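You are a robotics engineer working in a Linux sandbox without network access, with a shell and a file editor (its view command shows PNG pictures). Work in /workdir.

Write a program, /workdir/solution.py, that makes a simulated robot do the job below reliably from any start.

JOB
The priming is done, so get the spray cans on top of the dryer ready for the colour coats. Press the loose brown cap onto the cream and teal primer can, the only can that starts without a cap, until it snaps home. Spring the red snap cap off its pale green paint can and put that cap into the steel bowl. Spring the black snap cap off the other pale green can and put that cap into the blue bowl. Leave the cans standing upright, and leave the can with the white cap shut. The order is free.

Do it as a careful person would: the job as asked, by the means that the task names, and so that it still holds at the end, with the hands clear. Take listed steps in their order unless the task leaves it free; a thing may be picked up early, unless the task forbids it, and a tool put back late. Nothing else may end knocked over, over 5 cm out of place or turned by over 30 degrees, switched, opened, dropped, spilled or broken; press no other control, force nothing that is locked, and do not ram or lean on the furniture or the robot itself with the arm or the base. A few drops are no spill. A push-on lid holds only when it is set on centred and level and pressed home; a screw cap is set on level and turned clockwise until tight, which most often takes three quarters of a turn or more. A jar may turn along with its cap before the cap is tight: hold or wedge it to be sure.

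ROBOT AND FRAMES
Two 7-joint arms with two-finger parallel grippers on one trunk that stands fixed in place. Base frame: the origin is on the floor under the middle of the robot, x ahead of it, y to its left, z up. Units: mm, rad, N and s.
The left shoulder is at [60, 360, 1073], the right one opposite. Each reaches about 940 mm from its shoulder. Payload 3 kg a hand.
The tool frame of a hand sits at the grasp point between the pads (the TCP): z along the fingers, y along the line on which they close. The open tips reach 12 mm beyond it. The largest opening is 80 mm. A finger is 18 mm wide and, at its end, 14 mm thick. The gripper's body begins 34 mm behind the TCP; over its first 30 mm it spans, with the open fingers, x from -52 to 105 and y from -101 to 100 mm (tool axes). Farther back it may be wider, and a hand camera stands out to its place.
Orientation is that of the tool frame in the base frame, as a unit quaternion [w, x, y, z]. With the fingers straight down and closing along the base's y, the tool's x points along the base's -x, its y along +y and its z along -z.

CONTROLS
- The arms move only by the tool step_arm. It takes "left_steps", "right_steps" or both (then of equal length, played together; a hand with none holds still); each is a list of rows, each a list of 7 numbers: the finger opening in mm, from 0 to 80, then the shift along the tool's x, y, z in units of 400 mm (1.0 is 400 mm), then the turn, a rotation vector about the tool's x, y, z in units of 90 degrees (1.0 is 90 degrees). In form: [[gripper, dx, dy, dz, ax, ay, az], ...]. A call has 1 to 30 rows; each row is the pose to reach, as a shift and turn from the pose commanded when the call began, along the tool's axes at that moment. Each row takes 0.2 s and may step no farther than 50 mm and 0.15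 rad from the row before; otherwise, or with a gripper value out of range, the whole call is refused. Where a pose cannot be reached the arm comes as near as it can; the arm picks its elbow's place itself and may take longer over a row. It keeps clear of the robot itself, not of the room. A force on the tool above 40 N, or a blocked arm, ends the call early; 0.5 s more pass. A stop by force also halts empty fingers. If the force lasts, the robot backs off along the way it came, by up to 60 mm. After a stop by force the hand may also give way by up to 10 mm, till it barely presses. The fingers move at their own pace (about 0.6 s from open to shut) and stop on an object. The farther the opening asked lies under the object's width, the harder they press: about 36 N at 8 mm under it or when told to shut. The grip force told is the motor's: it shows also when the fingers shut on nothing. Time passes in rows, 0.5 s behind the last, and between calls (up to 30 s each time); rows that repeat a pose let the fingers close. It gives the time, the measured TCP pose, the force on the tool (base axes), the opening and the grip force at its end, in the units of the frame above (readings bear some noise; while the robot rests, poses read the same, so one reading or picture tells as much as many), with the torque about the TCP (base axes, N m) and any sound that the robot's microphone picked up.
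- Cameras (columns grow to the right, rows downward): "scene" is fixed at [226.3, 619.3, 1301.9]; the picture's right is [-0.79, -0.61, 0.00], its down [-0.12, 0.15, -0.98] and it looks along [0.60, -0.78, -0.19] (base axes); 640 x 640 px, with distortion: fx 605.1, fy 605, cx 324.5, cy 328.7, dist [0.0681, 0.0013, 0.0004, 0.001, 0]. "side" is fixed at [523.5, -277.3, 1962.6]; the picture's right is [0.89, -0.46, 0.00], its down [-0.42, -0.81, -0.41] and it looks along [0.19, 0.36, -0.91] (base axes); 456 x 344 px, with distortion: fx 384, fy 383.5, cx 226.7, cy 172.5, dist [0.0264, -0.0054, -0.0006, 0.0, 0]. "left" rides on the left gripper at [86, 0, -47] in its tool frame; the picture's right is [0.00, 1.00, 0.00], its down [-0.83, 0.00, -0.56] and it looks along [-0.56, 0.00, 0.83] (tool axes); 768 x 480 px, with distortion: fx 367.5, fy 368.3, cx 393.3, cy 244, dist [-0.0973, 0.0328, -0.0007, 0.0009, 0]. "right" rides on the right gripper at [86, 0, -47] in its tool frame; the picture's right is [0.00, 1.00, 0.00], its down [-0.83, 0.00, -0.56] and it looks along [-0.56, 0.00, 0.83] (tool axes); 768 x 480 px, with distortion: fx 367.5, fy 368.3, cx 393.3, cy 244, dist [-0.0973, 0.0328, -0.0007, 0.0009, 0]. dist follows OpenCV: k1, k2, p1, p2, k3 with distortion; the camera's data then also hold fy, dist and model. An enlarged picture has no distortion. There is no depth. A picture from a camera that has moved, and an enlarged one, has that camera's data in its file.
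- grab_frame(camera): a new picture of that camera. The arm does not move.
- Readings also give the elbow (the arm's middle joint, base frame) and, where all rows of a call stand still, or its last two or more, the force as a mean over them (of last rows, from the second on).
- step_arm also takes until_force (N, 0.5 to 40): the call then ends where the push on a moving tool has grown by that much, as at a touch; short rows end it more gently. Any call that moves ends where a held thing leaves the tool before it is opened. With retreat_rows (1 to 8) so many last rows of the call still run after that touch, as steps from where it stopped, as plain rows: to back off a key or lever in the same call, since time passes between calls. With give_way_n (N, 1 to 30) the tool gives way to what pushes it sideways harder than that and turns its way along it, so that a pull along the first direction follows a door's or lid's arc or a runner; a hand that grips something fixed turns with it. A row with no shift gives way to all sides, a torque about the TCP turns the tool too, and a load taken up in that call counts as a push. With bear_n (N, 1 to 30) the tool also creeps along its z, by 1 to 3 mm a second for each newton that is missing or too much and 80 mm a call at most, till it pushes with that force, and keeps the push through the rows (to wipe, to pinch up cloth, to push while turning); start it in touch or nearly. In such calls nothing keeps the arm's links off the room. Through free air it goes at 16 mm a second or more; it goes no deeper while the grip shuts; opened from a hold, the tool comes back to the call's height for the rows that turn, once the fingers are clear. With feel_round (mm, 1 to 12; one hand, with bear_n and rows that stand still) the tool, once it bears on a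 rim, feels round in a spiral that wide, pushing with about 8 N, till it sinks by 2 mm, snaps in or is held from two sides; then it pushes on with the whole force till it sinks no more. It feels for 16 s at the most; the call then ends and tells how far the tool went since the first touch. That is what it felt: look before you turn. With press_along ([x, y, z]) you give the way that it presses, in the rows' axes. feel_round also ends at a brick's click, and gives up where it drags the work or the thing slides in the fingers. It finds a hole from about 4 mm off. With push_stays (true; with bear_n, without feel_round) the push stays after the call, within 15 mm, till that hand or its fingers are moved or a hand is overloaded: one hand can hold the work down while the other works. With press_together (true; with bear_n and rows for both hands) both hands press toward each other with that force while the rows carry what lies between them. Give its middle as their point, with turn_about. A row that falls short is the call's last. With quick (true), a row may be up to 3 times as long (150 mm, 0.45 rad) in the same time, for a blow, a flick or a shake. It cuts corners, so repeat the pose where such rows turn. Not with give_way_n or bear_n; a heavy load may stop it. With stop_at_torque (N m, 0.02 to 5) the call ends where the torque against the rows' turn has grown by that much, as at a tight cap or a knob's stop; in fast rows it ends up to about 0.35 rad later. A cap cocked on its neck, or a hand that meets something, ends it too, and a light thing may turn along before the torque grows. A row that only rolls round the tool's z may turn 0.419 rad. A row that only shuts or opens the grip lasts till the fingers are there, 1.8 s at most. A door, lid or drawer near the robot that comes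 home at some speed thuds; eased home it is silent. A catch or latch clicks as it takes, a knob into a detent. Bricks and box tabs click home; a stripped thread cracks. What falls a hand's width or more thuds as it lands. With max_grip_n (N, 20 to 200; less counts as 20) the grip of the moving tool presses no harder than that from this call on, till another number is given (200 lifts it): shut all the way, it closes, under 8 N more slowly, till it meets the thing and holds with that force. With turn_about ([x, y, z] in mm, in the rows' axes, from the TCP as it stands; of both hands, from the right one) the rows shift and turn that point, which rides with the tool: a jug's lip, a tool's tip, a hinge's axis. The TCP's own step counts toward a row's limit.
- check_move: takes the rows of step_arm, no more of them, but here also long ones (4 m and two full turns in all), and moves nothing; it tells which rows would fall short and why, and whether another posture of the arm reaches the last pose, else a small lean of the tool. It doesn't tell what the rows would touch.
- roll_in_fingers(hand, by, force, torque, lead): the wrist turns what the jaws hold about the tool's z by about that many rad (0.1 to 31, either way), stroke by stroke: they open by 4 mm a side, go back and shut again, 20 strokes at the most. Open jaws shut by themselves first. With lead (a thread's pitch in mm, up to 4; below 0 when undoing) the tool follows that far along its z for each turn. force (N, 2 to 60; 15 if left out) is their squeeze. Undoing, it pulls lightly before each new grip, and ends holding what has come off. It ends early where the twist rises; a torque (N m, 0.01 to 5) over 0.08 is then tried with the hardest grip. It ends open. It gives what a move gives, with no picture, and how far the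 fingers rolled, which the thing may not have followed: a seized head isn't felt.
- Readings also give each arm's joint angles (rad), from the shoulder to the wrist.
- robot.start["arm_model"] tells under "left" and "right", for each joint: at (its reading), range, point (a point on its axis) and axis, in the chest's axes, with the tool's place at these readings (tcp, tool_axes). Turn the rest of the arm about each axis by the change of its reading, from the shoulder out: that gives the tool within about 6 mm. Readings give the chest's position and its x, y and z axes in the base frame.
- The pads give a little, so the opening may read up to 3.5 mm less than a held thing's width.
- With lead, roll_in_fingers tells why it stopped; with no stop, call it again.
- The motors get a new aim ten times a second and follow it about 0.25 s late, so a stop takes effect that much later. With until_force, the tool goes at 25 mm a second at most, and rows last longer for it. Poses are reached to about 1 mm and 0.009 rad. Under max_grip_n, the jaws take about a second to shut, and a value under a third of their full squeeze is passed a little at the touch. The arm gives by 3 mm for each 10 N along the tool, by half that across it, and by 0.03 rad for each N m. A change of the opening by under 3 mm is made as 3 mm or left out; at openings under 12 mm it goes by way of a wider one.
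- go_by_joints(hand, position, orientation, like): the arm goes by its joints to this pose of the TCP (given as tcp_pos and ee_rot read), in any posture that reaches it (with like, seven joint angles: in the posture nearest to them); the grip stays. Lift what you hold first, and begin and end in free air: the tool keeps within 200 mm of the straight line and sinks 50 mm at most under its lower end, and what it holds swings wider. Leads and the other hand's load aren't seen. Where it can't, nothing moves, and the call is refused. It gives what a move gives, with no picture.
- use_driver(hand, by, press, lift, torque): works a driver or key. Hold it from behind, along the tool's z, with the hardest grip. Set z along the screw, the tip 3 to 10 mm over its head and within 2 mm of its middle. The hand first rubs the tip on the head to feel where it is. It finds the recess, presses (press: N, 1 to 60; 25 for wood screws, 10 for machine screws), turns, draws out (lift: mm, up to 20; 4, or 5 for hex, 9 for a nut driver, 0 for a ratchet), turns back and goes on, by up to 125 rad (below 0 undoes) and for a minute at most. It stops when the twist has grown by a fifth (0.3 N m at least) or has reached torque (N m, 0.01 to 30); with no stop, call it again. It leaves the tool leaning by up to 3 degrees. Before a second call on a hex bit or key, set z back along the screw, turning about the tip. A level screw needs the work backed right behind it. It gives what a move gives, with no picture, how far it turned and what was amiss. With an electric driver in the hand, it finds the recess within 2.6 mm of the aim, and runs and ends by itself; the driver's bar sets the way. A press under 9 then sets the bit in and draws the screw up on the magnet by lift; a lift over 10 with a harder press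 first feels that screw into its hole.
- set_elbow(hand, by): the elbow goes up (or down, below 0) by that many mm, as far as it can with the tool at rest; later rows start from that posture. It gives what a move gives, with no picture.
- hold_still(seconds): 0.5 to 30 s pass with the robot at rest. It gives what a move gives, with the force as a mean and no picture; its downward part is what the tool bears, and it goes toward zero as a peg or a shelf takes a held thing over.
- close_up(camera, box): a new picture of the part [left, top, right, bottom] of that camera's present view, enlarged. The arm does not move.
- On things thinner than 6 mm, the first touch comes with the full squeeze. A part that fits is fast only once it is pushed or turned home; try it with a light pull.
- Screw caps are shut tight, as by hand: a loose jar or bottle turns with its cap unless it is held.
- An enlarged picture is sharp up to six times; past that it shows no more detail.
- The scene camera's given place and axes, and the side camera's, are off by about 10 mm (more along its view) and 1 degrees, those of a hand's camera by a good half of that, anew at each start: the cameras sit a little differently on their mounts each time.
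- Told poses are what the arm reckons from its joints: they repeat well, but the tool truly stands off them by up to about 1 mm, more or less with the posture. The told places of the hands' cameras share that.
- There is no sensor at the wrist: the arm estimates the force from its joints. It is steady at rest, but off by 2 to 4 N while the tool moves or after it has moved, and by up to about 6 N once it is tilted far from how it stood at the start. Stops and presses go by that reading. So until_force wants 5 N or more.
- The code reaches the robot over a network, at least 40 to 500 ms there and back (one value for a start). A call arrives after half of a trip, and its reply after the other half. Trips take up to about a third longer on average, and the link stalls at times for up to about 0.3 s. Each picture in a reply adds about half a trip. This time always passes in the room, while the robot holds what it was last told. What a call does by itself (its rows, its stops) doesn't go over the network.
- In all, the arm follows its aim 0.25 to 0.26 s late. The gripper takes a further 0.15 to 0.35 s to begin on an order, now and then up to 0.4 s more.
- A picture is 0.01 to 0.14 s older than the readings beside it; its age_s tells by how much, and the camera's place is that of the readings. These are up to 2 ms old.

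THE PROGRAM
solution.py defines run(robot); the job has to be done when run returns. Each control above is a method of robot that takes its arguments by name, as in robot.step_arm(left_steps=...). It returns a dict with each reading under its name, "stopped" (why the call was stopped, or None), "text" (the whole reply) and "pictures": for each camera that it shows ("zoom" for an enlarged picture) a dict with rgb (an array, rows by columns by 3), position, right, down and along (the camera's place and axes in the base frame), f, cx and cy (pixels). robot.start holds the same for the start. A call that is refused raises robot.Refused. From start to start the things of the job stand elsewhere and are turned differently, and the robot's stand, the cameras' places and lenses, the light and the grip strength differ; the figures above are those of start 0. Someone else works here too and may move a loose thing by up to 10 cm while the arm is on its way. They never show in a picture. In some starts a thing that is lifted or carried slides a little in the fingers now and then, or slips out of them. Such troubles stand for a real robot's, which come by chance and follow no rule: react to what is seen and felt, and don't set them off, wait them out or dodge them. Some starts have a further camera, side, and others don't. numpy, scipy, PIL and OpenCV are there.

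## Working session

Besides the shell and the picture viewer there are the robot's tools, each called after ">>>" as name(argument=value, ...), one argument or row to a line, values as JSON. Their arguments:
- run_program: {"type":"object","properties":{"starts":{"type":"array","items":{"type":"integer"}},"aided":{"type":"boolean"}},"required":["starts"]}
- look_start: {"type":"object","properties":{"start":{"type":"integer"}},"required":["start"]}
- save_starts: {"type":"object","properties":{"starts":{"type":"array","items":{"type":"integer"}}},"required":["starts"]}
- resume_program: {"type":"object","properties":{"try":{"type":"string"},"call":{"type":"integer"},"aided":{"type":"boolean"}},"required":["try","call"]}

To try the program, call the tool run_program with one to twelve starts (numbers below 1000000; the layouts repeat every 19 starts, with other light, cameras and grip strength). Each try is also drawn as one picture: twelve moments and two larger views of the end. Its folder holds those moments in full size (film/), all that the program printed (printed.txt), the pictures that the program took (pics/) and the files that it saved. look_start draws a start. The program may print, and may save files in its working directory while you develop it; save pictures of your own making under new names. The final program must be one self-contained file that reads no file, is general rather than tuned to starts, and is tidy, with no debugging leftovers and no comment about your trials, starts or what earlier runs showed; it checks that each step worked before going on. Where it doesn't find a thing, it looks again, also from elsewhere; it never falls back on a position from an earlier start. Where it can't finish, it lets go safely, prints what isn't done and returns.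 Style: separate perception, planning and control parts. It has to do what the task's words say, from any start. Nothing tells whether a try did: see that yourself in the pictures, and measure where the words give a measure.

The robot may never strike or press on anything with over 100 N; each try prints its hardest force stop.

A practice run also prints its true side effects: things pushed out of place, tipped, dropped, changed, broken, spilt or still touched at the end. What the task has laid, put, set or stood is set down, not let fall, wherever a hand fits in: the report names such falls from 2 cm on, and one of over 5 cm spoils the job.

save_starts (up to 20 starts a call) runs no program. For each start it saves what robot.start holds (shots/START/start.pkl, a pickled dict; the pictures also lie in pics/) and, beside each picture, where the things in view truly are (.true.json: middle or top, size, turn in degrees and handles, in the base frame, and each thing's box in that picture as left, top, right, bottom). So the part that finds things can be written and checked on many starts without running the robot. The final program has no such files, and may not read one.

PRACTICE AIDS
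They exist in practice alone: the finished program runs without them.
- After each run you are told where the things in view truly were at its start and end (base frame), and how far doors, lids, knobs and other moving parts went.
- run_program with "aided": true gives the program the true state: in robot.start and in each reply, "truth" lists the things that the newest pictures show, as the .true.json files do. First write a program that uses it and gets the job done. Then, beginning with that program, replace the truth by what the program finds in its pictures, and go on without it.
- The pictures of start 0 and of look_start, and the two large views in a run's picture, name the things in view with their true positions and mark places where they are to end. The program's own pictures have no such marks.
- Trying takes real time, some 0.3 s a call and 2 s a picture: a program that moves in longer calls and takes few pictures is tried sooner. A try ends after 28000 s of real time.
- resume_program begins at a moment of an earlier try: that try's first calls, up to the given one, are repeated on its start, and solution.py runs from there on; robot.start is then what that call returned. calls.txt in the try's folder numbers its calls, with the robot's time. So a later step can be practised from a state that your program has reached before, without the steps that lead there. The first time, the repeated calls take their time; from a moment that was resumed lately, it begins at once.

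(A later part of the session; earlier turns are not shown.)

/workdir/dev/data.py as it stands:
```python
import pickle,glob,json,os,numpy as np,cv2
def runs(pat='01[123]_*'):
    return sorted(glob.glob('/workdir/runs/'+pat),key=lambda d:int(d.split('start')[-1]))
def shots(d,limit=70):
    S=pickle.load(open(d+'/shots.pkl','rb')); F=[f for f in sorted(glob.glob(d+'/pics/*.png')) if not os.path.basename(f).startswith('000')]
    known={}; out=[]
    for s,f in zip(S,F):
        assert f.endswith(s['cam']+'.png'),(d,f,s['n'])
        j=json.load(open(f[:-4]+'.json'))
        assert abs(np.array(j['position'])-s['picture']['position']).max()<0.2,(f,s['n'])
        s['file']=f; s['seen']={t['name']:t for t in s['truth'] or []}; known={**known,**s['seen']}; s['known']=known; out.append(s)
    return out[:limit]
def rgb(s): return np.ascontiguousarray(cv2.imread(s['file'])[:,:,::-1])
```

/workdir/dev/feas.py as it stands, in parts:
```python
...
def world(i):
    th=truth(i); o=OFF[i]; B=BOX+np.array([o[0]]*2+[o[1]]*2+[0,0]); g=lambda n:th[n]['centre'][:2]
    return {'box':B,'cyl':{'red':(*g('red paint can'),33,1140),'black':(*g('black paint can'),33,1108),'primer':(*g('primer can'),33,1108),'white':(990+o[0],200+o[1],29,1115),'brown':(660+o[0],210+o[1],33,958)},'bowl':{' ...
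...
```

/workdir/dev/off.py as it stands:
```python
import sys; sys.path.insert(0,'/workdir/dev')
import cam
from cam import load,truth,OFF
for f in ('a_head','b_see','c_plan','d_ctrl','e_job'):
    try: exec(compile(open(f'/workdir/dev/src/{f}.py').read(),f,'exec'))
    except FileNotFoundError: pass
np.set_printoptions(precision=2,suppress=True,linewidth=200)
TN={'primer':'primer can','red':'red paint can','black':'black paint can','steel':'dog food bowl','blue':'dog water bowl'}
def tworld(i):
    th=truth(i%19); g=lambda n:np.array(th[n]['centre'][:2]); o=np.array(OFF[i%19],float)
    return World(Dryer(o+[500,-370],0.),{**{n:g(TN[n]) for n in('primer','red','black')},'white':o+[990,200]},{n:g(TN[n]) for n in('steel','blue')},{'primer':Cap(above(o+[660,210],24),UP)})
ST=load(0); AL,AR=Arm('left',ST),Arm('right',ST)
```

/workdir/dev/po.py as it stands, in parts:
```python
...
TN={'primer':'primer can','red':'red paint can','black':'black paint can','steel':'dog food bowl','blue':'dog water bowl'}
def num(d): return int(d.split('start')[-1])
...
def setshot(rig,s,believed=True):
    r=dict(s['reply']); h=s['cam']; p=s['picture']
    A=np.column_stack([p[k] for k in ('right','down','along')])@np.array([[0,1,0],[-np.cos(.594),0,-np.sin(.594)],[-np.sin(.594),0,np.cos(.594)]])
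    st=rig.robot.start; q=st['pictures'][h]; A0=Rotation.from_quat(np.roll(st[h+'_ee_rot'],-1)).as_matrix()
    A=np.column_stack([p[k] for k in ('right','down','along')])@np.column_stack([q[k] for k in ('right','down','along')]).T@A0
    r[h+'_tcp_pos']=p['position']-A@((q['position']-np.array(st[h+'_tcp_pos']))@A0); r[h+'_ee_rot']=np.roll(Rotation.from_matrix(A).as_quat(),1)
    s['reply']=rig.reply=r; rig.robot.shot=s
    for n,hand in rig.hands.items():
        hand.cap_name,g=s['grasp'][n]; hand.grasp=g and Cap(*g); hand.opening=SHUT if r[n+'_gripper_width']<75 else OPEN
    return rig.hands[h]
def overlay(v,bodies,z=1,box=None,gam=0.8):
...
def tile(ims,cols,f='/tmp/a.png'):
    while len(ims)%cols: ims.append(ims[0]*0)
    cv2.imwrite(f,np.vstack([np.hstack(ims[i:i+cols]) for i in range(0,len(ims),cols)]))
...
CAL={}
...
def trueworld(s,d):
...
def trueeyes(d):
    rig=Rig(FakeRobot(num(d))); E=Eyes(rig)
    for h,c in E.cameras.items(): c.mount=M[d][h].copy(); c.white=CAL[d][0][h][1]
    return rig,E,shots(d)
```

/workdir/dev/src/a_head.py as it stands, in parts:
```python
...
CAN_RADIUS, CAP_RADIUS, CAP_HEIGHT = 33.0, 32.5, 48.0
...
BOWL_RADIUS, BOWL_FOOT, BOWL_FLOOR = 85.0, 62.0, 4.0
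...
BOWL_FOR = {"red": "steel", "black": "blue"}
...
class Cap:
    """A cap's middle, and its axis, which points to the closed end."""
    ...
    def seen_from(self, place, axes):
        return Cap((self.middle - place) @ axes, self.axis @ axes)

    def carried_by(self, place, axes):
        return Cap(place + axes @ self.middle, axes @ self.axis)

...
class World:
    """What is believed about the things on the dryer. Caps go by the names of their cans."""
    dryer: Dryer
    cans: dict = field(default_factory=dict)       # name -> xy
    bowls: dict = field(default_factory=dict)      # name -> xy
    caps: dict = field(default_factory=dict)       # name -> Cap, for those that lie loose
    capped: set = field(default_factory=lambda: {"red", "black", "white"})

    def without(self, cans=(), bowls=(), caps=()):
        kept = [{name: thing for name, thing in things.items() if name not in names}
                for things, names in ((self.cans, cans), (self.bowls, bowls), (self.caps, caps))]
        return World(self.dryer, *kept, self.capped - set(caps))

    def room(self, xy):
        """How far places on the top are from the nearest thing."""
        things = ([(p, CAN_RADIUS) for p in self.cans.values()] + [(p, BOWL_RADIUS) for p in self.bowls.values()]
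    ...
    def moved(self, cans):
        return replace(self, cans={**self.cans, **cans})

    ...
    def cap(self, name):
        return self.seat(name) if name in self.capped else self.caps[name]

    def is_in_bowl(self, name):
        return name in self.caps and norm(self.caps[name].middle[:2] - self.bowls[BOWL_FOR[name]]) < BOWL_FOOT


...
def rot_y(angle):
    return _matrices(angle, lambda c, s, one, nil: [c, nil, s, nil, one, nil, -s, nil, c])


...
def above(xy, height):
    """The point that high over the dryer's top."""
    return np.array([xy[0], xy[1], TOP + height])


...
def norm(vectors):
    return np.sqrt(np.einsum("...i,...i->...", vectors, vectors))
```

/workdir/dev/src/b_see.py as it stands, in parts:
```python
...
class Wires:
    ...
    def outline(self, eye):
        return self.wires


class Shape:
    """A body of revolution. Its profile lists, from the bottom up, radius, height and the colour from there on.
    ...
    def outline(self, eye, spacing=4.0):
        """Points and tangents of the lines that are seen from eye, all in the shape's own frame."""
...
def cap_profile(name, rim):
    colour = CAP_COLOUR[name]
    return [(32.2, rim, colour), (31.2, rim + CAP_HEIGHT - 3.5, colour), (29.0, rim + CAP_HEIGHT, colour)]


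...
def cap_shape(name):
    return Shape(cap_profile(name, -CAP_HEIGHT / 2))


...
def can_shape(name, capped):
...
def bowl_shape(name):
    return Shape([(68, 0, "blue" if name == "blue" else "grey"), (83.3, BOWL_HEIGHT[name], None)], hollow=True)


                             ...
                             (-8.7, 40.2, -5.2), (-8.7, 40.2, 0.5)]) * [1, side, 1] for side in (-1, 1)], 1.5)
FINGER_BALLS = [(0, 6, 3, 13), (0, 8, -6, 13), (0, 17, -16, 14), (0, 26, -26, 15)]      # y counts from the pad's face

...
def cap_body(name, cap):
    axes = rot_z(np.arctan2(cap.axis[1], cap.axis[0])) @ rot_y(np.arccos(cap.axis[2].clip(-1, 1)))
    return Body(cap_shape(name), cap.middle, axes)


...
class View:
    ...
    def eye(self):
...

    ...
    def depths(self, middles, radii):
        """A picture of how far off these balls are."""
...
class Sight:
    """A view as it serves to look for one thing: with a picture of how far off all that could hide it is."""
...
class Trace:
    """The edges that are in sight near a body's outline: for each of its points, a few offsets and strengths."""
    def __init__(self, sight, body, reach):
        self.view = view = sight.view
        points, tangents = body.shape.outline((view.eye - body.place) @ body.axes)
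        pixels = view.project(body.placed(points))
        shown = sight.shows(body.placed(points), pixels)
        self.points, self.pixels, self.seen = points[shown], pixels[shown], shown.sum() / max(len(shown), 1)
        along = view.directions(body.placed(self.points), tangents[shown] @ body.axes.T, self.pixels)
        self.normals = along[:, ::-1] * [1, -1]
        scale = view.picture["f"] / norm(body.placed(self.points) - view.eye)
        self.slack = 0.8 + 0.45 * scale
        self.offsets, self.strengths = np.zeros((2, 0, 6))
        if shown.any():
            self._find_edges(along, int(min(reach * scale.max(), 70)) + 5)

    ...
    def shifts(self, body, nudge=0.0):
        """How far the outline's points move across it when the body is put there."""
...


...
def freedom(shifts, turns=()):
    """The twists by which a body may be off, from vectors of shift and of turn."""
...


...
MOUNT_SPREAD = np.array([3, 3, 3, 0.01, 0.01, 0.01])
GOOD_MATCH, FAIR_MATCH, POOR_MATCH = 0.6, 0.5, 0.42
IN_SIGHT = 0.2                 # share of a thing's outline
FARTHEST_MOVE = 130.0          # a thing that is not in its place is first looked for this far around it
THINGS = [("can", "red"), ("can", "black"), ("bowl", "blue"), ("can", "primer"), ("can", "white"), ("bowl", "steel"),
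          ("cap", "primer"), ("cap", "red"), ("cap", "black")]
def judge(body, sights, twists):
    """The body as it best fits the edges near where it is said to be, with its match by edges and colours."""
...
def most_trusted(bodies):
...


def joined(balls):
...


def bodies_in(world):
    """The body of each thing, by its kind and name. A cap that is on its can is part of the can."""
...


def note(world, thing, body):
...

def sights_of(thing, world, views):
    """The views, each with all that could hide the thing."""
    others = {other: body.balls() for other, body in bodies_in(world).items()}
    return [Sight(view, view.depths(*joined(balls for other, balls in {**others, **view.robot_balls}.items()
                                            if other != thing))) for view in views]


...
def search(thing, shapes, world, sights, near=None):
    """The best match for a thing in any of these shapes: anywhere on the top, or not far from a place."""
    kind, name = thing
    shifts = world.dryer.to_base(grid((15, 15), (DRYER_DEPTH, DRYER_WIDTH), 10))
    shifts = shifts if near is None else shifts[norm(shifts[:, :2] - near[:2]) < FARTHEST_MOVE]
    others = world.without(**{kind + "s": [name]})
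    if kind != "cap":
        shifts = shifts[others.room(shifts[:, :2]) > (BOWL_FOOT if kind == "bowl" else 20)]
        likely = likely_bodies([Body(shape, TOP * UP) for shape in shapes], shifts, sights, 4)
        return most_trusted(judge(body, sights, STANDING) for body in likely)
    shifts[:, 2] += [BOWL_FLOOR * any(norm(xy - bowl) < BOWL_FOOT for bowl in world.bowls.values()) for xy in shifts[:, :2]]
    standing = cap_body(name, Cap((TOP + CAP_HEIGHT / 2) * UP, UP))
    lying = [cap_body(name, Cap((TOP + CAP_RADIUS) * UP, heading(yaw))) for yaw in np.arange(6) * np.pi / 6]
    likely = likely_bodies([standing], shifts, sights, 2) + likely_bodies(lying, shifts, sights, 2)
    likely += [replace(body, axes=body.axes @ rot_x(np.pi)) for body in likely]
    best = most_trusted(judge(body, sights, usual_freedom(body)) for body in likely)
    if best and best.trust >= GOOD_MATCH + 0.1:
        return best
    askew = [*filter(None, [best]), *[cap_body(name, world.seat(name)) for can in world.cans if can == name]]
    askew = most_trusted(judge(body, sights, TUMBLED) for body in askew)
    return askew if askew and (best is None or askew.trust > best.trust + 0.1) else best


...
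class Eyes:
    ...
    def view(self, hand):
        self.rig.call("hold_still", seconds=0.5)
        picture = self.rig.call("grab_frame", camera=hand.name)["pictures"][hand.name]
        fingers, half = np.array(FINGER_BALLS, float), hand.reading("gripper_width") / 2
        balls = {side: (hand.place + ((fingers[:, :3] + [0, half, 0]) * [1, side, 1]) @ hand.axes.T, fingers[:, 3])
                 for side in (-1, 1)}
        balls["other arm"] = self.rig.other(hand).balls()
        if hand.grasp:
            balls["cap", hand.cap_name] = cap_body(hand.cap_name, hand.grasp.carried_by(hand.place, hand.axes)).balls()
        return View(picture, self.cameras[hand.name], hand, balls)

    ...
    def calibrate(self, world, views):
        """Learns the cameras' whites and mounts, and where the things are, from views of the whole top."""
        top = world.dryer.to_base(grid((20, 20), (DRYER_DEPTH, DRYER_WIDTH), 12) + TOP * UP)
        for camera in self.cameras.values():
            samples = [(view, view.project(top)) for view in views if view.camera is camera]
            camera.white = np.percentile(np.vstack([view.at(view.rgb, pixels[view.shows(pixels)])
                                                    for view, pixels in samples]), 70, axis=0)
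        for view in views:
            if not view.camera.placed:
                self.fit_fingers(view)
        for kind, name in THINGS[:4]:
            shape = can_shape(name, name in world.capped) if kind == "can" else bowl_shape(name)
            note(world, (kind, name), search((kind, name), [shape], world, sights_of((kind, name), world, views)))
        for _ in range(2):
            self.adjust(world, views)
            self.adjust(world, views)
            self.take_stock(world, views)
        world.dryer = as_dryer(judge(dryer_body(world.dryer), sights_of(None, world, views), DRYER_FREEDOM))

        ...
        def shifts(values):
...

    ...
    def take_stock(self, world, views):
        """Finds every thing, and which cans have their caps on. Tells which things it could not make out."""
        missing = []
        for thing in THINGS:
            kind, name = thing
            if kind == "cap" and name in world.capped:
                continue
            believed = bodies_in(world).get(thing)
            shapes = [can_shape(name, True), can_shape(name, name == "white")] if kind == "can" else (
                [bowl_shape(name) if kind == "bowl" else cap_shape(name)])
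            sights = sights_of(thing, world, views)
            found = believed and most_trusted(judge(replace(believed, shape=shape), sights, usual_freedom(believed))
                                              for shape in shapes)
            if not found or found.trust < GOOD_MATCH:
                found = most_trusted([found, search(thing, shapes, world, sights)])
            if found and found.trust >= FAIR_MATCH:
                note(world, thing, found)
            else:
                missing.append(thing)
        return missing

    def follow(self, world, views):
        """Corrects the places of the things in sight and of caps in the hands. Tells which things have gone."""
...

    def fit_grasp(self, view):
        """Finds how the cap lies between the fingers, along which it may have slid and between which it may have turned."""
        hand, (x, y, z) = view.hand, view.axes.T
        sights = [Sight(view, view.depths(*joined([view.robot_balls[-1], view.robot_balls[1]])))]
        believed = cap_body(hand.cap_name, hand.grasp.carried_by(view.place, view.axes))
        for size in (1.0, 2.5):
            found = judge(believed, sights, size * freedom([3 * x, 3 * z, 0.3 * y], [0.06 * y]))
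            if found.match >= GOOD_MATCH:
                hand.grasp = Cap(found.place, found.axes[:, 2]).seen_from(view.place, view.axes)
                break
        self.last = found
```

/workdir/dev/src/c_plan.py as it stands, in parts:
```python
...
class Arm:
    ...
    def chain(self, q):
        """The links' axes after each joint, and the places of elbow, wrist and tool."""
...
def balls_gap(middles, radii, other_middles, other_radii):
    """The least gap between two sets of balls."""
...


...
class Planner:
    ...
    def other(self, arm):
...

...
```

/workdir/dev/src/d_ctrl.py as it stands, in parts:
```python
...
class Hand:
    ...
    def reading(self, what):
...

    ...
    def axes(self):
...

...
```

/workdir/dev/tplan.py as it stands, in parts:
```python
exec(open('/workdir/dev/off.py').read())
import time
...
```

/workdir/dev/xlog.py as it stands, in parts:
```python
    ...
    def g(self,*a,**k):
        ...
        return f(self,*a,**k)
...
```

```bash
cd /workdir && cat > /tmp/t10.py <<'E'
exec(open('/workdir/dev/po.py').read())
rng=np.random.default_rng(1); out=[]
for d in runs()[int(sys.argv[1])::2]:
    rig,E,S=trueeyes(d); t0=time.time(); msg=[]; held=[]; prim=[]; worst=0
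    for h,c in E.cameras.items(): c.mount=CAL[d][0][h][0].copy()
    W=trueworld(S[7],d); prev=trueworld(S[7],d)
    for si,s in enumerate(S):
        if si<8: continue
        hand=setshot(rig,s); v=E.view(hand); T=trueworld(s,d); TB=bodies_in(T); PB=bodies_in(prev); prev=T
        W.capped=set(T.capped)
        for n in list(W.caps):
            if n not in T.caps: del W.caps[n]
        for k,b in TB.items():
            if k not in PB or norm(PB[k].place-b.place)>0.5 or k not in bodies_in(W): note(W,k,b.moved([*rng.normal(0,2,2),0,0,0,0]))
        g0=hand.grasp
        if g0: hand.grasp=Cap(g0.middle+rng.normal(0,3,3)*[1,0,1],rot_y(rng.normal(0,.06))@g0.axis)
        gone=E.follow(W,[v])
        if gone: msg.append(f'gone{si}{gone}')
        for k,b in bodies_in(W).items():
            e=norm(b.place-TB[k].place); worst=max(worst,e)
            if e>5: msg.append(f'{si}{k[1]}{k[0][2]}:{e:.0f}'); note(W,k,TB[k])
        if g0:
            t=s['seen'].get(TN[hand.cap_name]+' cap'); c=hand.grasp.carried_by(hand.place,hand.axes)
            if t:
                e=(c.middle-t['centre'])@hand.axes; held.append([*e,np.degrees(np.arccos(c.axis[2]))-t['tilt'],E.last.match*100,E.last.seen*100]); 
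                if hand.cap_name=='primer': prim.append((c.middle-t['centre'])[:2]-(W.cans['primer']-T.cans['primer']))
    held=np.array(held); print(num(d),'worst',round(worst,1),msg,'held',len(held),held.mean(0),abs(held[:,:4]).max(0),held[:,4].min().round(),'press',*prim[-1:],round(time.time()-t0),flush=True)
E
export OMP_NUM_THREADS=1; python /tmp/t10.py 0 > /tmp/o0 2>&1 & python /tmp/t10.py 1 > /tmp/o1 2>&1; wait; cat /tmp/o0 /tmp/o1
```

```text
0 worst 65.6 ['34redn:5', '42primerp:65', '43primerp:66'] held 6 [ 0.7 -0.6 -0.5  0.4 82.3 76. ] [2.2 1.2 1.3 2.3] 78.0 press [0.2 1.3] 9
2 worst 65.5 ['39primerp:65', '40primerp:65'] held 6 [ 1.1  0.3 -0.6 -0.6 88.8 66.1] [1.8 1.2 1.5 2.7] 82.0 press [0.5 0.7] 8
4 worst 66.1 ['42primerp:66', '43primerp:65'] held 6 [ 1.8  1.1  0.   0.2 82.5 73.9] [2.6 1.6 2.3 1.8] 79.0 press [0.7 0.7] 8
6 worst 65.6 ['39primerp:64', '40primerp:66'] held 6 [ 0.1 -0.4  0.4  1.7 81.5 69.5] [5.1 0.7 7.6 3.3] 64.0 press [-1.   1.2] 8
8 worst 64.4 ['25redp:6', '42primerp:64', '43primerp:64'] held 6 [ 0.4 -0.7 -0.7  1.5 79.9 71.7] [2.3 1.9 2.3 5.5] 68.0 press [-0.5 -1.1] 9
10 worst 64.6 ['36primerp:65', '37primerp:64'] held 6 [ 0.8  0.6 -1.2  1.4 88.2 60.8] [2.1 1.3 1.7 3. ] 82.0 press [0.5 0.9] 7
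12 worst 14.9 ['8steelw:10', '11steelw:15'] held 6 [ 1.  -0.6 -0.5  0.8 86.6 68.9] [2.1 1.3 1.1 4.3] 81.0 press [1.4 0.3] 9
14 worst 66.5 ["gone20[('can', 'white')]", '28blackp:7', '31blackp:24', '36primerp:66', '37primerp:64'] held 6 [ 1.6  0.3 -0.3 -0.5 89.  68.2] [2.4 1.2 1.5 2.2] 85.0 press [0.3 0.2] 8
16 worst 65.4 ['36primerp:65', '37primerp:65'] held 6 [ 0.5 -0.  -0.3  0.9 84.1 91.6] [1.4 0.4 1.4 2. ] 72.0 press [-1.   0.5] 8
18 worst 6.0 ['23whiten:5', '24bluew:5', '40bluew:6', '56bluew:6', '64bluew:5'] held 2 [ -0.4  -0.8  -1.8  -3.   82.3 100. ] [0.5 0.9 2.3 5. ] 78.0 press 14
/tmp/t10.py:27: RuntimeWarning: Mean of empty slice.
  held=np.array(held); print(num(d),'worst',round(worst,1),msg,'held',len(held),held.mean(0),abs(held[:,:4]).max(0),held[:,4].min().round(),'press',*prim[-1:],round(time.time()-t0),flush=True)
numpy/_core/_methods.py:144: RuntimeWarning: invalid value encountered in scalar divide
  ret = ret.dtype.type(ret / rcount)
Traceback (most recent call last):
  File "/tmp/t10.py", line 27, in <module>
    held=np.array(held); print(num(d),'worst',round(worst,1),msg,'held',len(held),held.mean(0),abs(held[:,:4]).max(0),held[:,4].min().round(),'press',*prim[-1:],round(time.time()-t0),flush=True)
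                                                                                                   ~~~~^^^^^^
IndexError: too many indices for array: array is 1-dimensional, but 2 were indexed
```

```bash
cd /workdir && cat > /tmp/t11.py <<'E'
exec(open('/workdir/dev/po.py').read())
rng=np.random.default_rng(1); ims=[]
for d in runs():
    rig,E,S=trueeyes(d); row=[]
    for h,c in E.cameras.items(): c.mount=CAL[d][0][h][0].copy()
    for si,s in enumerate(S):
        hand=setshot(rig,s)
        if not hand.grasp: continue
        t=s['seen'].get(TN[hand.cap_name]+' cap')
        v=E.view(hand); g0=hand.grasp; E.fit_grasp(v); g=hand.grasp
        tm=(np.array(t['centre'])-hand.place)@hand.axes
        bt=np.degrees(np.arccos(min(1,g0.carried_by(hand.place,hand.axes).axis[2])))
        row.append(f"{hand.cap_name[0]}{np.degrees(g0.tilt):.0f}:{(g.middle-tm)[0]:.1f},{(g.middle-tm)[2]:.1f},{np.degrees(g.tilt-g0.tilt):.1f}({bt-t['tilt']:.0f})")
        if num(d) in(6,8,12) and len(row)%2==0: ims.append(overlay(v,[E.last],1,(180,130,600,480)))
    print(num(d),*row)
tile(ims,3)
E
python /tmp/t11.py
```

```text
0 b-19:0.3,-0.9,0.0(0) b-19:0.3,-0.8,0.5(0) r-31:0.1,0.9,1.4(-3) r-31:0.3,0.8,2.3(-3) p38:1.0,-1.1,1.0(1) p38:0.7,0.5,1.5(0)
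1
2 b9:1.0,-0.5,1.6(-0) b9:0.8,-0.4,1.4(-0) r-16:0.6,-1.5,1.1(0) r-16:0.7,-1.0,0.9(-0) p13:1.9,-0.2,2.0(0) p13:1.7,-0.0,2.1(0)
3 r-26:0.5,0.7,-0.1(0) r-26:0.2,0.9,0.5(0) b-8:-0.0,-1.1,1.8(0) b-8:-0.1,-0.8,1.2(1) p17:0.4,0.7,2.0(0) p17:0.3,0.6,2.0(-0)
4 r8:0.9,0.7,2.3(0) r8:1.4,0.8,2.1(-0) b25:2.1,0.4,1.5(-0) b25:2.5,0.9,1.6(-0) p15:1.5,-0.3,1.6(0) p15:2.0,0.1,1.4(0)
5 r-38:-0.3,-1.1,0.5(0) r-38:-0.2,-0.4,0.6(-0) b41:1.7,2.7,-2.9(-2) b41:2.5,0.0,0.4(-2) p14:-0.6,-0.5,2.2(0) p14:-0.9,0.3,2.3(0)
6 r-15:1.2,-0.2,-0.1(-0) r-15:1.2,-0.1,-0.1(-1) b-37:0.9,-0.6,0.9(0) b-37:0.4,-0.8,1.3(0) p-4:1.4,-1.6,1.1(0) p-4:1.8,-1.2,1.4(0)
7 r-33:0.2,-0.3,0.8(0) r-33:0.0,-0.7,0.9(0) b-29:1.1,-0.4,0.5(0) b-29:1.1,-0.4,0.8(0) p14:2.3,0.1,2.4(0) p14:1.8,0.1,1.8(0)
8 r17:0.9,-0.3,2.3(0) r17:1.3,0.2,2.2(0) b-39:0.6,-0.8,0.4(-0) b-39:0.6,-0.4,0.4(-0) p15:-0.4,-0.3,1.9(0) p15:-0.0,0.1,2.1(0)
9 r-28:-0.1,-1.3,0.5(-0) r-28:0.5,-1.6,0.9(-0) b-24:0.2,-1.8,0.4(1) b-24:0.5,-2.2,0.0(-1) p15:1.9,-0.5,1.6(0) p15:1.7,-1.1,1.7(1)
10 r11:1.3,-1.9,1.7(-0) r11:0.8,-1.6,1.4(0) b-35:-0.2,-1.5,0.2(-0) b-35:0.5,-1.8,0.6(-0) p16:1.6,-1.1,1.5(0) p16:2.1,-1.5,1.8(0)
11 r-25:-5.9,6.1,6.4(-1) r-25:-6.0,6.6,6.5(-0) b-27:-0.2,0.1,0.3(-1) b-27:-0.1,0.7,-0.1(-1) p13:1.7,-0.2,1.3(0) p13:2.1,-0.5,1.3(0)
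12 b-34:2.1,-0.0,-0.2(-0) b-34:1.0,-0.1,0.1(-0) r-34:0.4,0.3,0.8(-0) r-34:1.3,-0.6,1.0(1) p17:1.3,-1.1,2.0(0) p17:1.1,-1.0,1.9(-1)
13 r19:-0.3,-0.8,2.2(-0) r19:0.0,-0.6,2.2(0) b-35:0.6,0.4,-0.1(0) b-35:-0.2,0.5,0.3(-0) p15:0.3,0.1,2.4(0) p15:0.4,-0.9,2.0(0)
14 r6:1.9,0.3,1.5(0) r6:1.6,0.5,1.6(0) b9:0.9,-1.3,1.7(-0) b9:0.6,-1.2,2.1(-0) p15:2.5,-0.6,1.6(0) p15:2.2,-0.4,1.7(0)
15 r23:0.8,-0.2,1.8(-0) r23:0.9,-0.9,2.0(-0) b-18:-1.0,-0.1,-0.5(-1) b-18:-0.8,0.3,-0.8(0) p44:-4.8,-0.3,-0.4(0) p44:-4.4,0.4,-0.4(0)
16 r-30:0.4,0.3,0.5(0) r-30:-0.0,-0.5,0.7(-0) b-26:0.5,-0.2,-0.1(1) b-26:-0.0,-0.2,-0.3(0) p-6:0.9,-0.5,1.2(0) p-6:1.2,-0.3,1.2(0)
17 r9:0.5,-0.9,1.6(-1) r9:1.2,-0.9,1.4(-1) b-22:0.1,-1.1,1.1(-0) b-22:0.3,-0.8,1.3(0) p15:-0.4,-1.0,1.8(0) p15:0.0,-1.3,1.6(0)
18 r-39:-0.1,-1.4,4.9(2) r-39:-0.3,-0.7,2.2(3)
```

View /tmp/a.png

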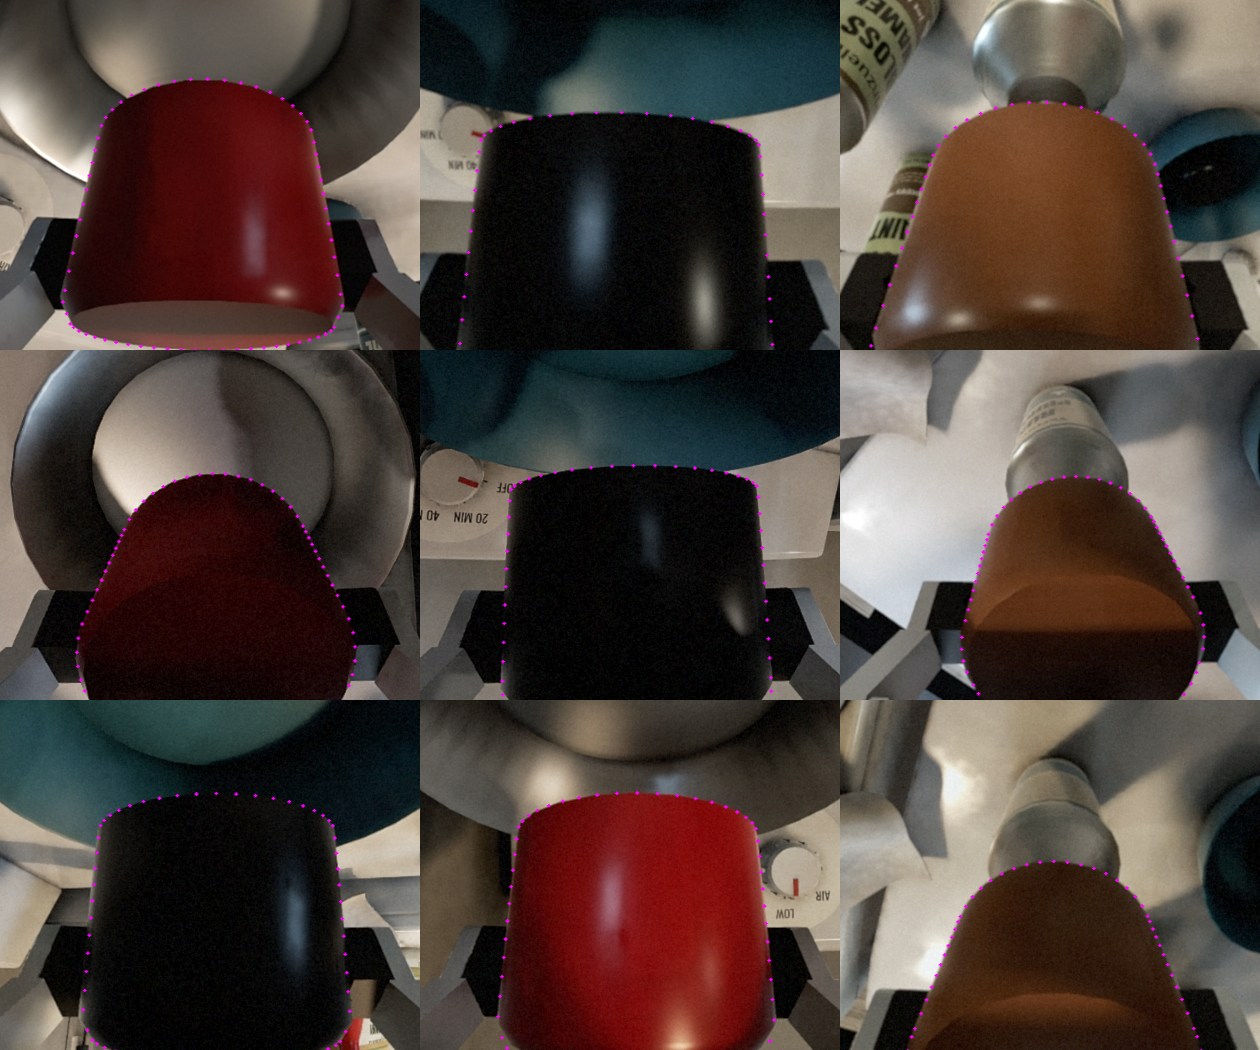

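```bash
cd /workdir && cat > /tmp/t12.py <<'E'
exec(open('/workdir/dev/po.py').read())
ims=[]; rows=[]
for d in runs():
    rig,E,S=trueeyes(d); k=0
    for h,c in E.cameras.items(): c.mount=CAL[d][0][h][0].copy()
    for si,s in enumerate(S):
        hand=setshot(rig,s)
        if not hand.grasp: continue
        t=s['seen'].get(TN[hand.cap_name]+' cap'); k+=1
        v=E.view(hand); g0=hand.grasp; tb=cap_body(hand.cap_name,Cap(np.array(t['centre'],float),g0.carried_by(hand.place,hand.axes).axis))
        E.fit_grasp(v)
        if (num(d),k) in((11,2),(15,6)):
            ims+=[overlay(v,[E.last],2,(200,130,600,480)),overlay(v,[tb],2,(200,130,600,480))]; print(t,g0,hand.reading('gripper_width'))
        elif t['tilt']<1.5 and num(d) not in (11,15,18,5): rows.append((v,hand.cap_name,tb,g0.tilt))
tile(ims,2)
# profile fit: each view may shift by about 0.7 mm, but not turn
from scipy.optimize import minimize
def cost(p,show=False):
    tot=0; sh=Shape([(p[0],-24,'red'),(p[1],24-p[3],'red'),(p[2],24,'red')]); D=[]
    for v,n,tb,tl in rows[::2]:
        b=replace(tb,shape=sh); sg=Sight(v,v.depths(*joined([v.robot_balls[-1],v.robot_balls[1]]))); x=np.zeros(3)
        t=Trace(sg,b,2); J=np.column_stack([t.shifts(b.moved([*e*.1,0,0,0]))*10 for e in np.eye(3)])
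        for wd in (2,1.5,1,.7,.5,.5):
            e=t.offsets-(J@x)[:,None]; pl=t.strengths*np.exp(-.5*(e/(wd*t.slack[:,None]))**2); m=np.take_along_axis(e,pl.argmax(1)[:,None],1)[:,0]; w=pl.max(1)/t.slack**2*.2
            x=x+np.linalg.solve((J.T*w)@J+np.eye(3),J.T@(w*m)-x)
        tot+=pl.max(1).mean()-0.01*x@x; D.append(x@v.axes)
    if show: print(np.round(p,2).tolist(),round(tot/len(D),3),np.mean(D,0),np.std(D,0))
    return -tot/len(D)
p=np.array([32.2,31.2,29,3.5]); cost(p,True)
r=minimize(cost,p,method='Nelder-Mead',options=dict(initial_simplex=np.vstack([p,p+np.diag([.3,.5,.7,1])]),maxfev=70)); cost(r.x,True)
E
OMP_NUM_THREADS=1 python /tmp/t12.py
```

```text
{'name': 'red paint can cap', 'centre': [920.0, -254.0, 1015.0], 'size': [65.0, 65.0, 48.0], 'yaw': 125.0, 'tilt': 1, 'foot_top_z': [990.0, 1039.0]} Cap(middle=array([ 3.1,  0. , 11.1]), axis=array([-0.4, -0. , -0.9])) 53.1
{'name': 'primer can cap', 'centre': [897.0, 193.0, 1150.0], 'size': [65.0, 65.0, 48.0], 'yaw': 3.0, 'tilt': 0, 'foot_top_z': [1126.0, 1174.0]} Cap(middle=array([-8.9, -0. , 11.7]), axis=array([ 0.7,  0. , -0.7])) 61.8
[32.2, 31.2, 29.0, 3.5] 0.621 [ 0.2 -0.1  0. ] [0.5 0.4 0.3]
[32.45, 32.13, 28.68, 4.36] 0.806 [-0.1 -0.2  0.1] [0.5 0.6 0.4]
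```

View /tmp/a.png

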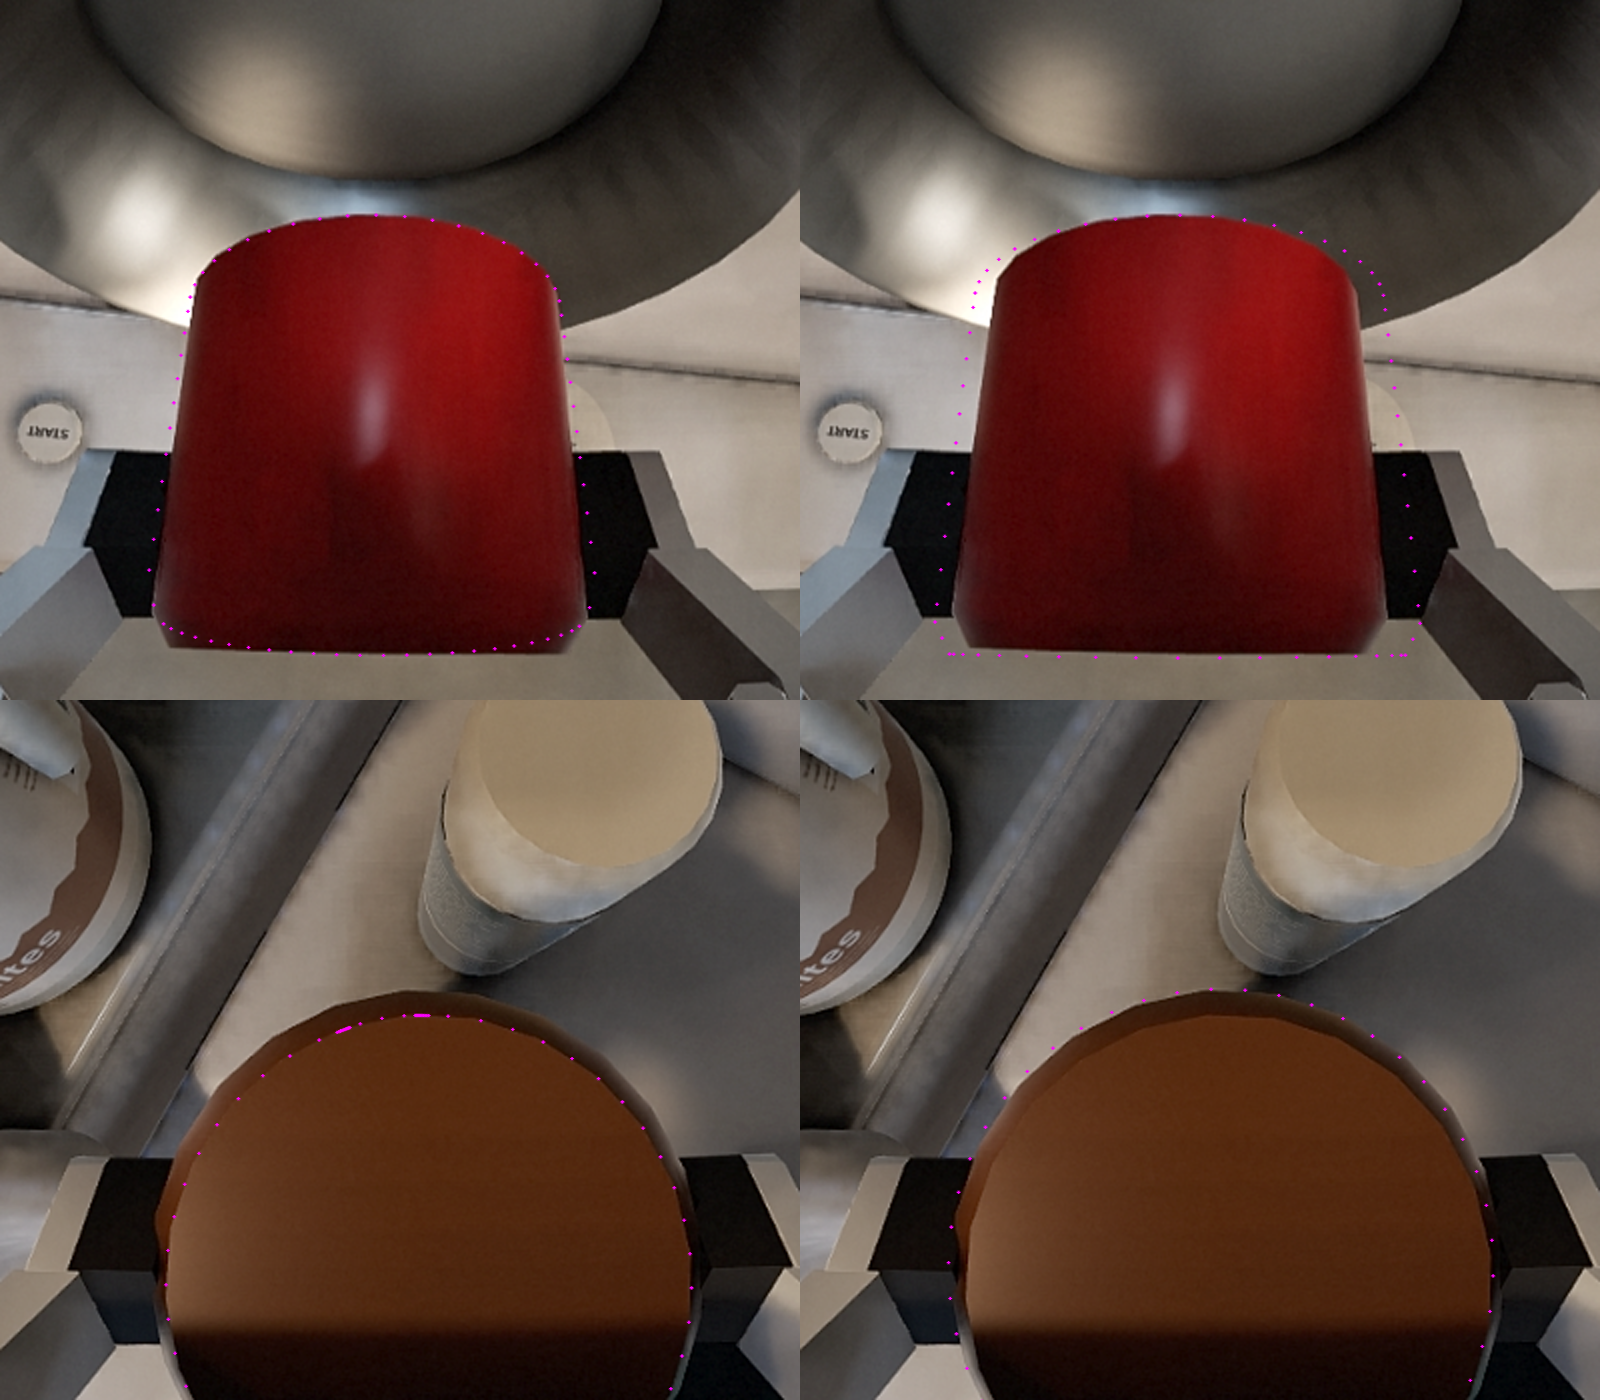

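```bash
cd /workdir && python - <<'E'
p='dev/src/b_see.py'; s=open(p).read()
s=s.replace('[(32.2, rim, colour), (31.2, rim + CAP_HEIGHT - 3.5, colour), (29.0, rim + CAP_HEIGHT, colour)]','[(32.4, rim, colour), (32.1, rim + CAP_HEIGHT - 4.4, colour), (28.7, rim + CAP_HEIGHT, colour)]')
s=s.replace("body.shape.outline((view.eye - body.place) @ body.axes)","body.shape.outline(np.linalg.solve(body.axes, view.eye - body.place))")
s=s.replace('''        for size in (1.0, 2.5):
''','''        squeeze = max(0.0, 1 - (hand.reading("gripper_width") + PAD_GIVE) / (2 * CAP_RADIUS))
        believed.axes = (np.eye(3) - squeeze * np.outer(y, y) + BULGE * squeeze * np.outer(believed.axes@np.cross([0,0,1],y@believed.axes),believed.axes@np.cross([0,0,1],y@believed.axes))) @ believed.axes
        for size in (1.0, 2.5):
''').replace("Cap(found.place, found.axes[:, 2])","Cap(found.place, found.axes[:, 2] / norm(found.axes[:, 2]))").replace("IN_SIGHT = ","PAD_GIVE=3.;BULGE=0.\nIN_SIGHT = ")
open(p,'w').write(s)
E
cat > /tmp/t13.py <<'E'
exec(open('/workdir/dev/po.py').read())
L=[]
for d in runs():
    rig,E,S=trueeyes(d); row=[]
    for h,c in E.cameras.items(): c.mount=CAL[d][0][h][0].copy()
    for si,s in enumerate(S):
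        hand=setshot(rig,s)
        if hand.grasp:
            L.append((rig,E,s,E.view(hand),num(d))); row.append(f"{hand.cap_name[0]}{hand.reading('gripper_width'):.0f}/{hand.reading('gripper_force'):.0f}")
    print(num(d),*row[::2],end=' | ')
print()
for PAD_GIVE,BULGE in ((9,0),(3,0),(3,.5),(1.5,0),(4.5,0),(4.5,.5)):
    R=[]
    for rig,E,s,v,n in L:
        hand=setshot(rig,s); g0=hand.grasp; t=s['seen'][TN[hand.cap_name]+' cap']; E.fit_grasp(v); g=hand.grasp
        tm=(np.array(t['centre'])-hand.place)@hand.axes
        R.append([*(g.middle-tm),np.degrees(g.tilt-g0.tilt)*(t['tilt']<1.5),E.last.match*100,n])
    R=np.array(R); print(PAD_GIVE,BULGE,R.mean(0)[:5],R.std(0)[:5],abs(R).max(0)[:4],R[:,4].min().round(),R[abs(R[:,0]).argmax(),5])
E
OMP_NUM_THREADS=1 python /tmp/t13.py
```

```text
0 b64/37 r60/36 p62/36 | 1 | 2 b64/31 r63/31 p64/31 | 3 r64/31 b59/31 p61/31 | 4 r64/35 b62/36 p61/34 | 5 r62/37 b59/39 p63/39 | 6 r59/35 b63/36 p63/36 | 7 r60/42 b63/42 p61/42 | 8 r64/32 b61/32 p62/32 | 9 r59/34 b63/35 p61/35 | 10 r60/34 b62/34 p64/35 | 11 r53/33 b64/34 p61/34 | 12 b63/33 r62/32 p60/33 | 13 r62/36 b64/37 p63/37 | 14 r64/29 b63/30 p64/29 | 15 r63/39 b63/40 p62/39 | 16 r62/43 b60/43 p64/44 | 17 r63/34 b61/33 p62/34 | 18 r61/33 | 
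9 0 [-0.3 -0.2  0.3  0.1 87.6] [0.9 0.7 0.8 0.6 4.4] [4.3 2.  4.5 4.1] 72.0 11.0
3 0 [ 0.2 -0.2 -0.3  0.  87.3] [1.  0.7 0.9 0.5 4.2] [2.6 2.  3.1 2.6] 76.0 12.0
3 0.5 [ 0.1 -0.2 -0.3  0.  86.9] [0.9 0.7 1.  0.5 4.5] [2.4 2.  3.3 3. ] 75.0 12.0
1.5 0 [ 0.9 -0.2 -1.   0.1 86.1] [1.5 0.7 1.4 0.7 4.7] [4.8 2.  5.1 3.4] 72.0 15.0
4.5 0 [-0.1 -0.2  0.1  0.  88. ] [0.8 0.7 0.7 0.3 4. ] [2.1 2.  1.3 1.2] 76.0 5.0
4.5 0.5 [-0.2 -0.2  0.1  0.  87.9] [0.8 0.7 0.7 0.3 4. ] [2.1 2.  1.4 1.4] 76.0 5.0
```

```bash
cd /workdir && python - <<'E'
p='dev/src/b_see.py'; s=open(p).read()
a=s.index('    def fit_grasp')
s=s[:a]+'''    def fit_grasp(self, view):
        """Finds how a cap lies in the hand: it may have slid along the pads, or turned between them."""
        hand, (x, y, z) = view.hand, view.axes.T
        sights = [Sight(view, view.depths(*view.robot_balls["fingers"]))]
        believed = cap_body(hand.cap_name, hand.grasp.carried_by(view.place, view.axes))
        squeezed = max(0.0, 1 - (hand.width + PAD_GIVE) / (2 * CAP_RADIUS))
        believed.axes = (np.eye(3) - squeezed * np.outer(y, y)) @ believed.axes
        found = None
        for size in (1.0, 2.5, 5.0):
            found = most_trusted([found, judge(believed, sights, size * freedom([3 * x, 3 * z, 0.3 * y], [0.06 * y]))])
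            if found.match >= CLOSE_MATCH:
                break
        if found.match >= GOOD_MATCH:
            hand.grasp = Cap(found.place, found.axes[:, 2] / norm(found.axes[:, 2])).seen_from(view.place, view.axes)
'''
s=s.replace("PAD_GIVE=3.;BULGE=0.\n","PAD_GIVE = 4.5                 # a squeezed cap is this much wider than the opening reads\n")
s=s.replace("GOOD_MATCH, FAIR_MATCH, POOR_MATCH = 0.6, 0.5, 0.42","CLOSE_MATCH, GOOD_MATCH, FAIR_MATCH, POOR_MATCH = 0.72, 0.6, 0.5, 0.42").replace("GOOD_MATCH + 0.1","CLOSE_MATCH")
s=s.replace('''        fingers, half = np.array(FINGER_BALLS, float), hand.reading("gripper_width") / 2
        balls = {side: (hand.place + ((fingers[:, :3] + [0, half, 0]) * [1, side, 1]) @ hand.axes.T, fingers[:, 3])
                 for side in (-1, 1)}
        balls["other arm"] = self.rig.other(hand).balls()
''','''        fingers = np.vstack([(FINGER_BALLS + [0, hand.width / 2, 0, 0]) * [1, side, 1, 1] for side in (-1, 1)])
        balls = {"fingers": (hand.place + fingers[:, :3] @ hand.axes.T, fingers[:, 3]),
                 "other arm": self.rig.other(hand).balls()}
''').replace('''FINGER_BALLS = [(0, 6, 3, 13), (0, 8, -6, 13), (0, 17, -16, 14), (0, 26, -26, 15)]      # y counts from the pad's face''','''FINGER_BALLS = np.array([(0, 6, 3, 13), (0, 8, -6, 13), (0, 17, -16, 14), (0, 26, -26, 15)])   # y from the pad's face''')
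s=s.replace('''        missing = []
        for thing in THINGS:
            kind, name = thing
            if kind == "cap" and name in world.capped:
                continue
            believed = bodies_in(world).get(thing)
            shapes = [can_shape(name, True), can_shape(name, name == "white")] if kind == "can" else (
                [bowl_shape(name) if kind == "bowl" else cap_shape(name)])
''','''        missing, carried = [], [hand.cap_name for hand in self.rig.hands.values()]
        for thing in THINGS:
            kind, name = thing
            if kind == "cap" and (name in world.capped or name in carried):
                continue
            believed, shapes = bodies_in(world).get(thing), shapes_of(thing, world)
''')
s=s.replace('''def sights_of(''','''def shapes_of(thing, world):
    kind, name = thing
    if kind == "can":
        return [can_shape(name, capped) for capped in ((True,) if name in world.fast else (True, False))]
    return [bowl_shape(name) if kind == "bowl" else cap_shape(name)]


def sights_of(''')
s=s.replace('''        for kind, name in THINGS[:4]:
            shape = can_shape(name, name in world.capped) if kind == "can" else bowl_shape(name)
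            note(world, (kind, name), search((kind, name), [shape], world, sights_of((kind, name), world, views)))
''','''        for thing in THINGS[:4]:
            note(world, thing, search(thing, shapes_of(thing, world), world, sights_of(thing, world, views)))
''')
open(p,'w').write(s)

p='dev/src/a_head.py'; s=open(p).read()
s=s.replace('''    capped: set = field(default_factory=lambda: {"red", "black", "white"})
''','''    capped: set = field(default_factory=lambda: {"red", "black", "white"})     # the cans that have their caps on
    fast: set = field(default_factory=lambda: {"red", "black", "white"})       # and surely have them snapped home
''').replace("self.capped - set(caps))","self.capped - set(caps), self.fast - set(caps))")
s=s.replace('''    def is_in_bowl(self, name):
        return name in self.caps and norm(self.caps[name].middle[:2] - self.bowls[BOWL_FOR[name]]) < BOWL_FOOT
''','''    def knows(self, name):
        """Whether a cap, its can and its bowl have all been found."""
        found = name in self.cans and (name in self.capped or name in self.caps)
        return found and (name not in BOWL_FOR or BOWL_FOR[name] in self.bowls)

    def is_to_spring(self, name):
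        return name in self.capped and name in BOWL_FOR

    def is_done(self, name):
        if name not in BOWL_FOR:
            return name in self.fast
        return self.knows(name) and norm(self.cap(name).middle - above(self.bowls[BOWL_FOR[name]], 28)) < 50
''')
open(p,'w').write(s)
E
cat > /tmp/t14.py <<'E'
exec(open('/workdir/dev/off.py').read().replace("('a_head','b_see','c_plan','d_ctrl','e_job')","('a_head','c_plan')"))
qr=np.array([1.784,-1.243,-0.248,1.939,-0.646,2.159,0.627]); ax=AR.chain(qr)[0]
print(AR.shoulder,AR.side,AL.side)
for ql in ([1.393,0.606,-0.066,1.414,-1.41,1.801,-1.107],[1.593,0.621,-0.333,1.421,-1.304,1.696,-1.134],[1.454,0.597,-0.178,1.459,-1.37,1.728,-1.086]):
    m,r=AL.balls(np.array(ql)); own=(m-AR.shoulder)@ax[0]; k=np.argsort(norm(own)-r)[:4]
    print(balls_gap(m,r,*AR.balls(qr)).round(),[(AL.link_of[i],own[i].round().tolist(),r[i]) for i in k])
E
python /tmp/t14.py; ls runs/013_start1/film | head -20
```

```text
[  60.  -360.  1073.1] 1.0 -1.0
58.0 [(np.str_('wrist'), [-13.0, -142.0, 82.0], np.float64(46.0)), (np.str_('forearm'), [108.0, -149.0, 49.0], np.float64(52.0)), (np.str_('wrist'), [-5.0, -169.0, 82.0], np.float64(46.0)), (np.str_('forearm'), [89.0, -155.0, 90.0], np.float64(48.0))]
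52.0 [(np.str_('wrist'), [-12.0, -133.0, 85.0], np.float64(46.0)), (np.str_('forearm'), [109.0, -144.0, 50.0], np.float64(52.0)), (np.str_('wrist'), [-5.0, -161.0, 85.0], np.float64(46.0)), (np.str_('forearm'), [90.0, -149.0, 91.0], np.float64(48.0))]
68.0 [(np.str_('wrist'), [-6.0, -154.0, 72.0], np.float64(46.0)), (np.str_('wrist'), [2.0, -181.0, 72.0], np.float64(46.0)), (np.str_('forearm'), [116.0, -162.0, 42.0], np.float64(52.0)), (np.str_('forearm'), [96.0, -168.0, 82.0], np.float64(48.0))]
00_0s.png
01_33s.png
02_60s.png
03_93s.png
04_139s.png
05_175s.png
06_252s.png
07_319s.png
08_438s.png
09_606s.png
10_672s.png
11_753s.png
```

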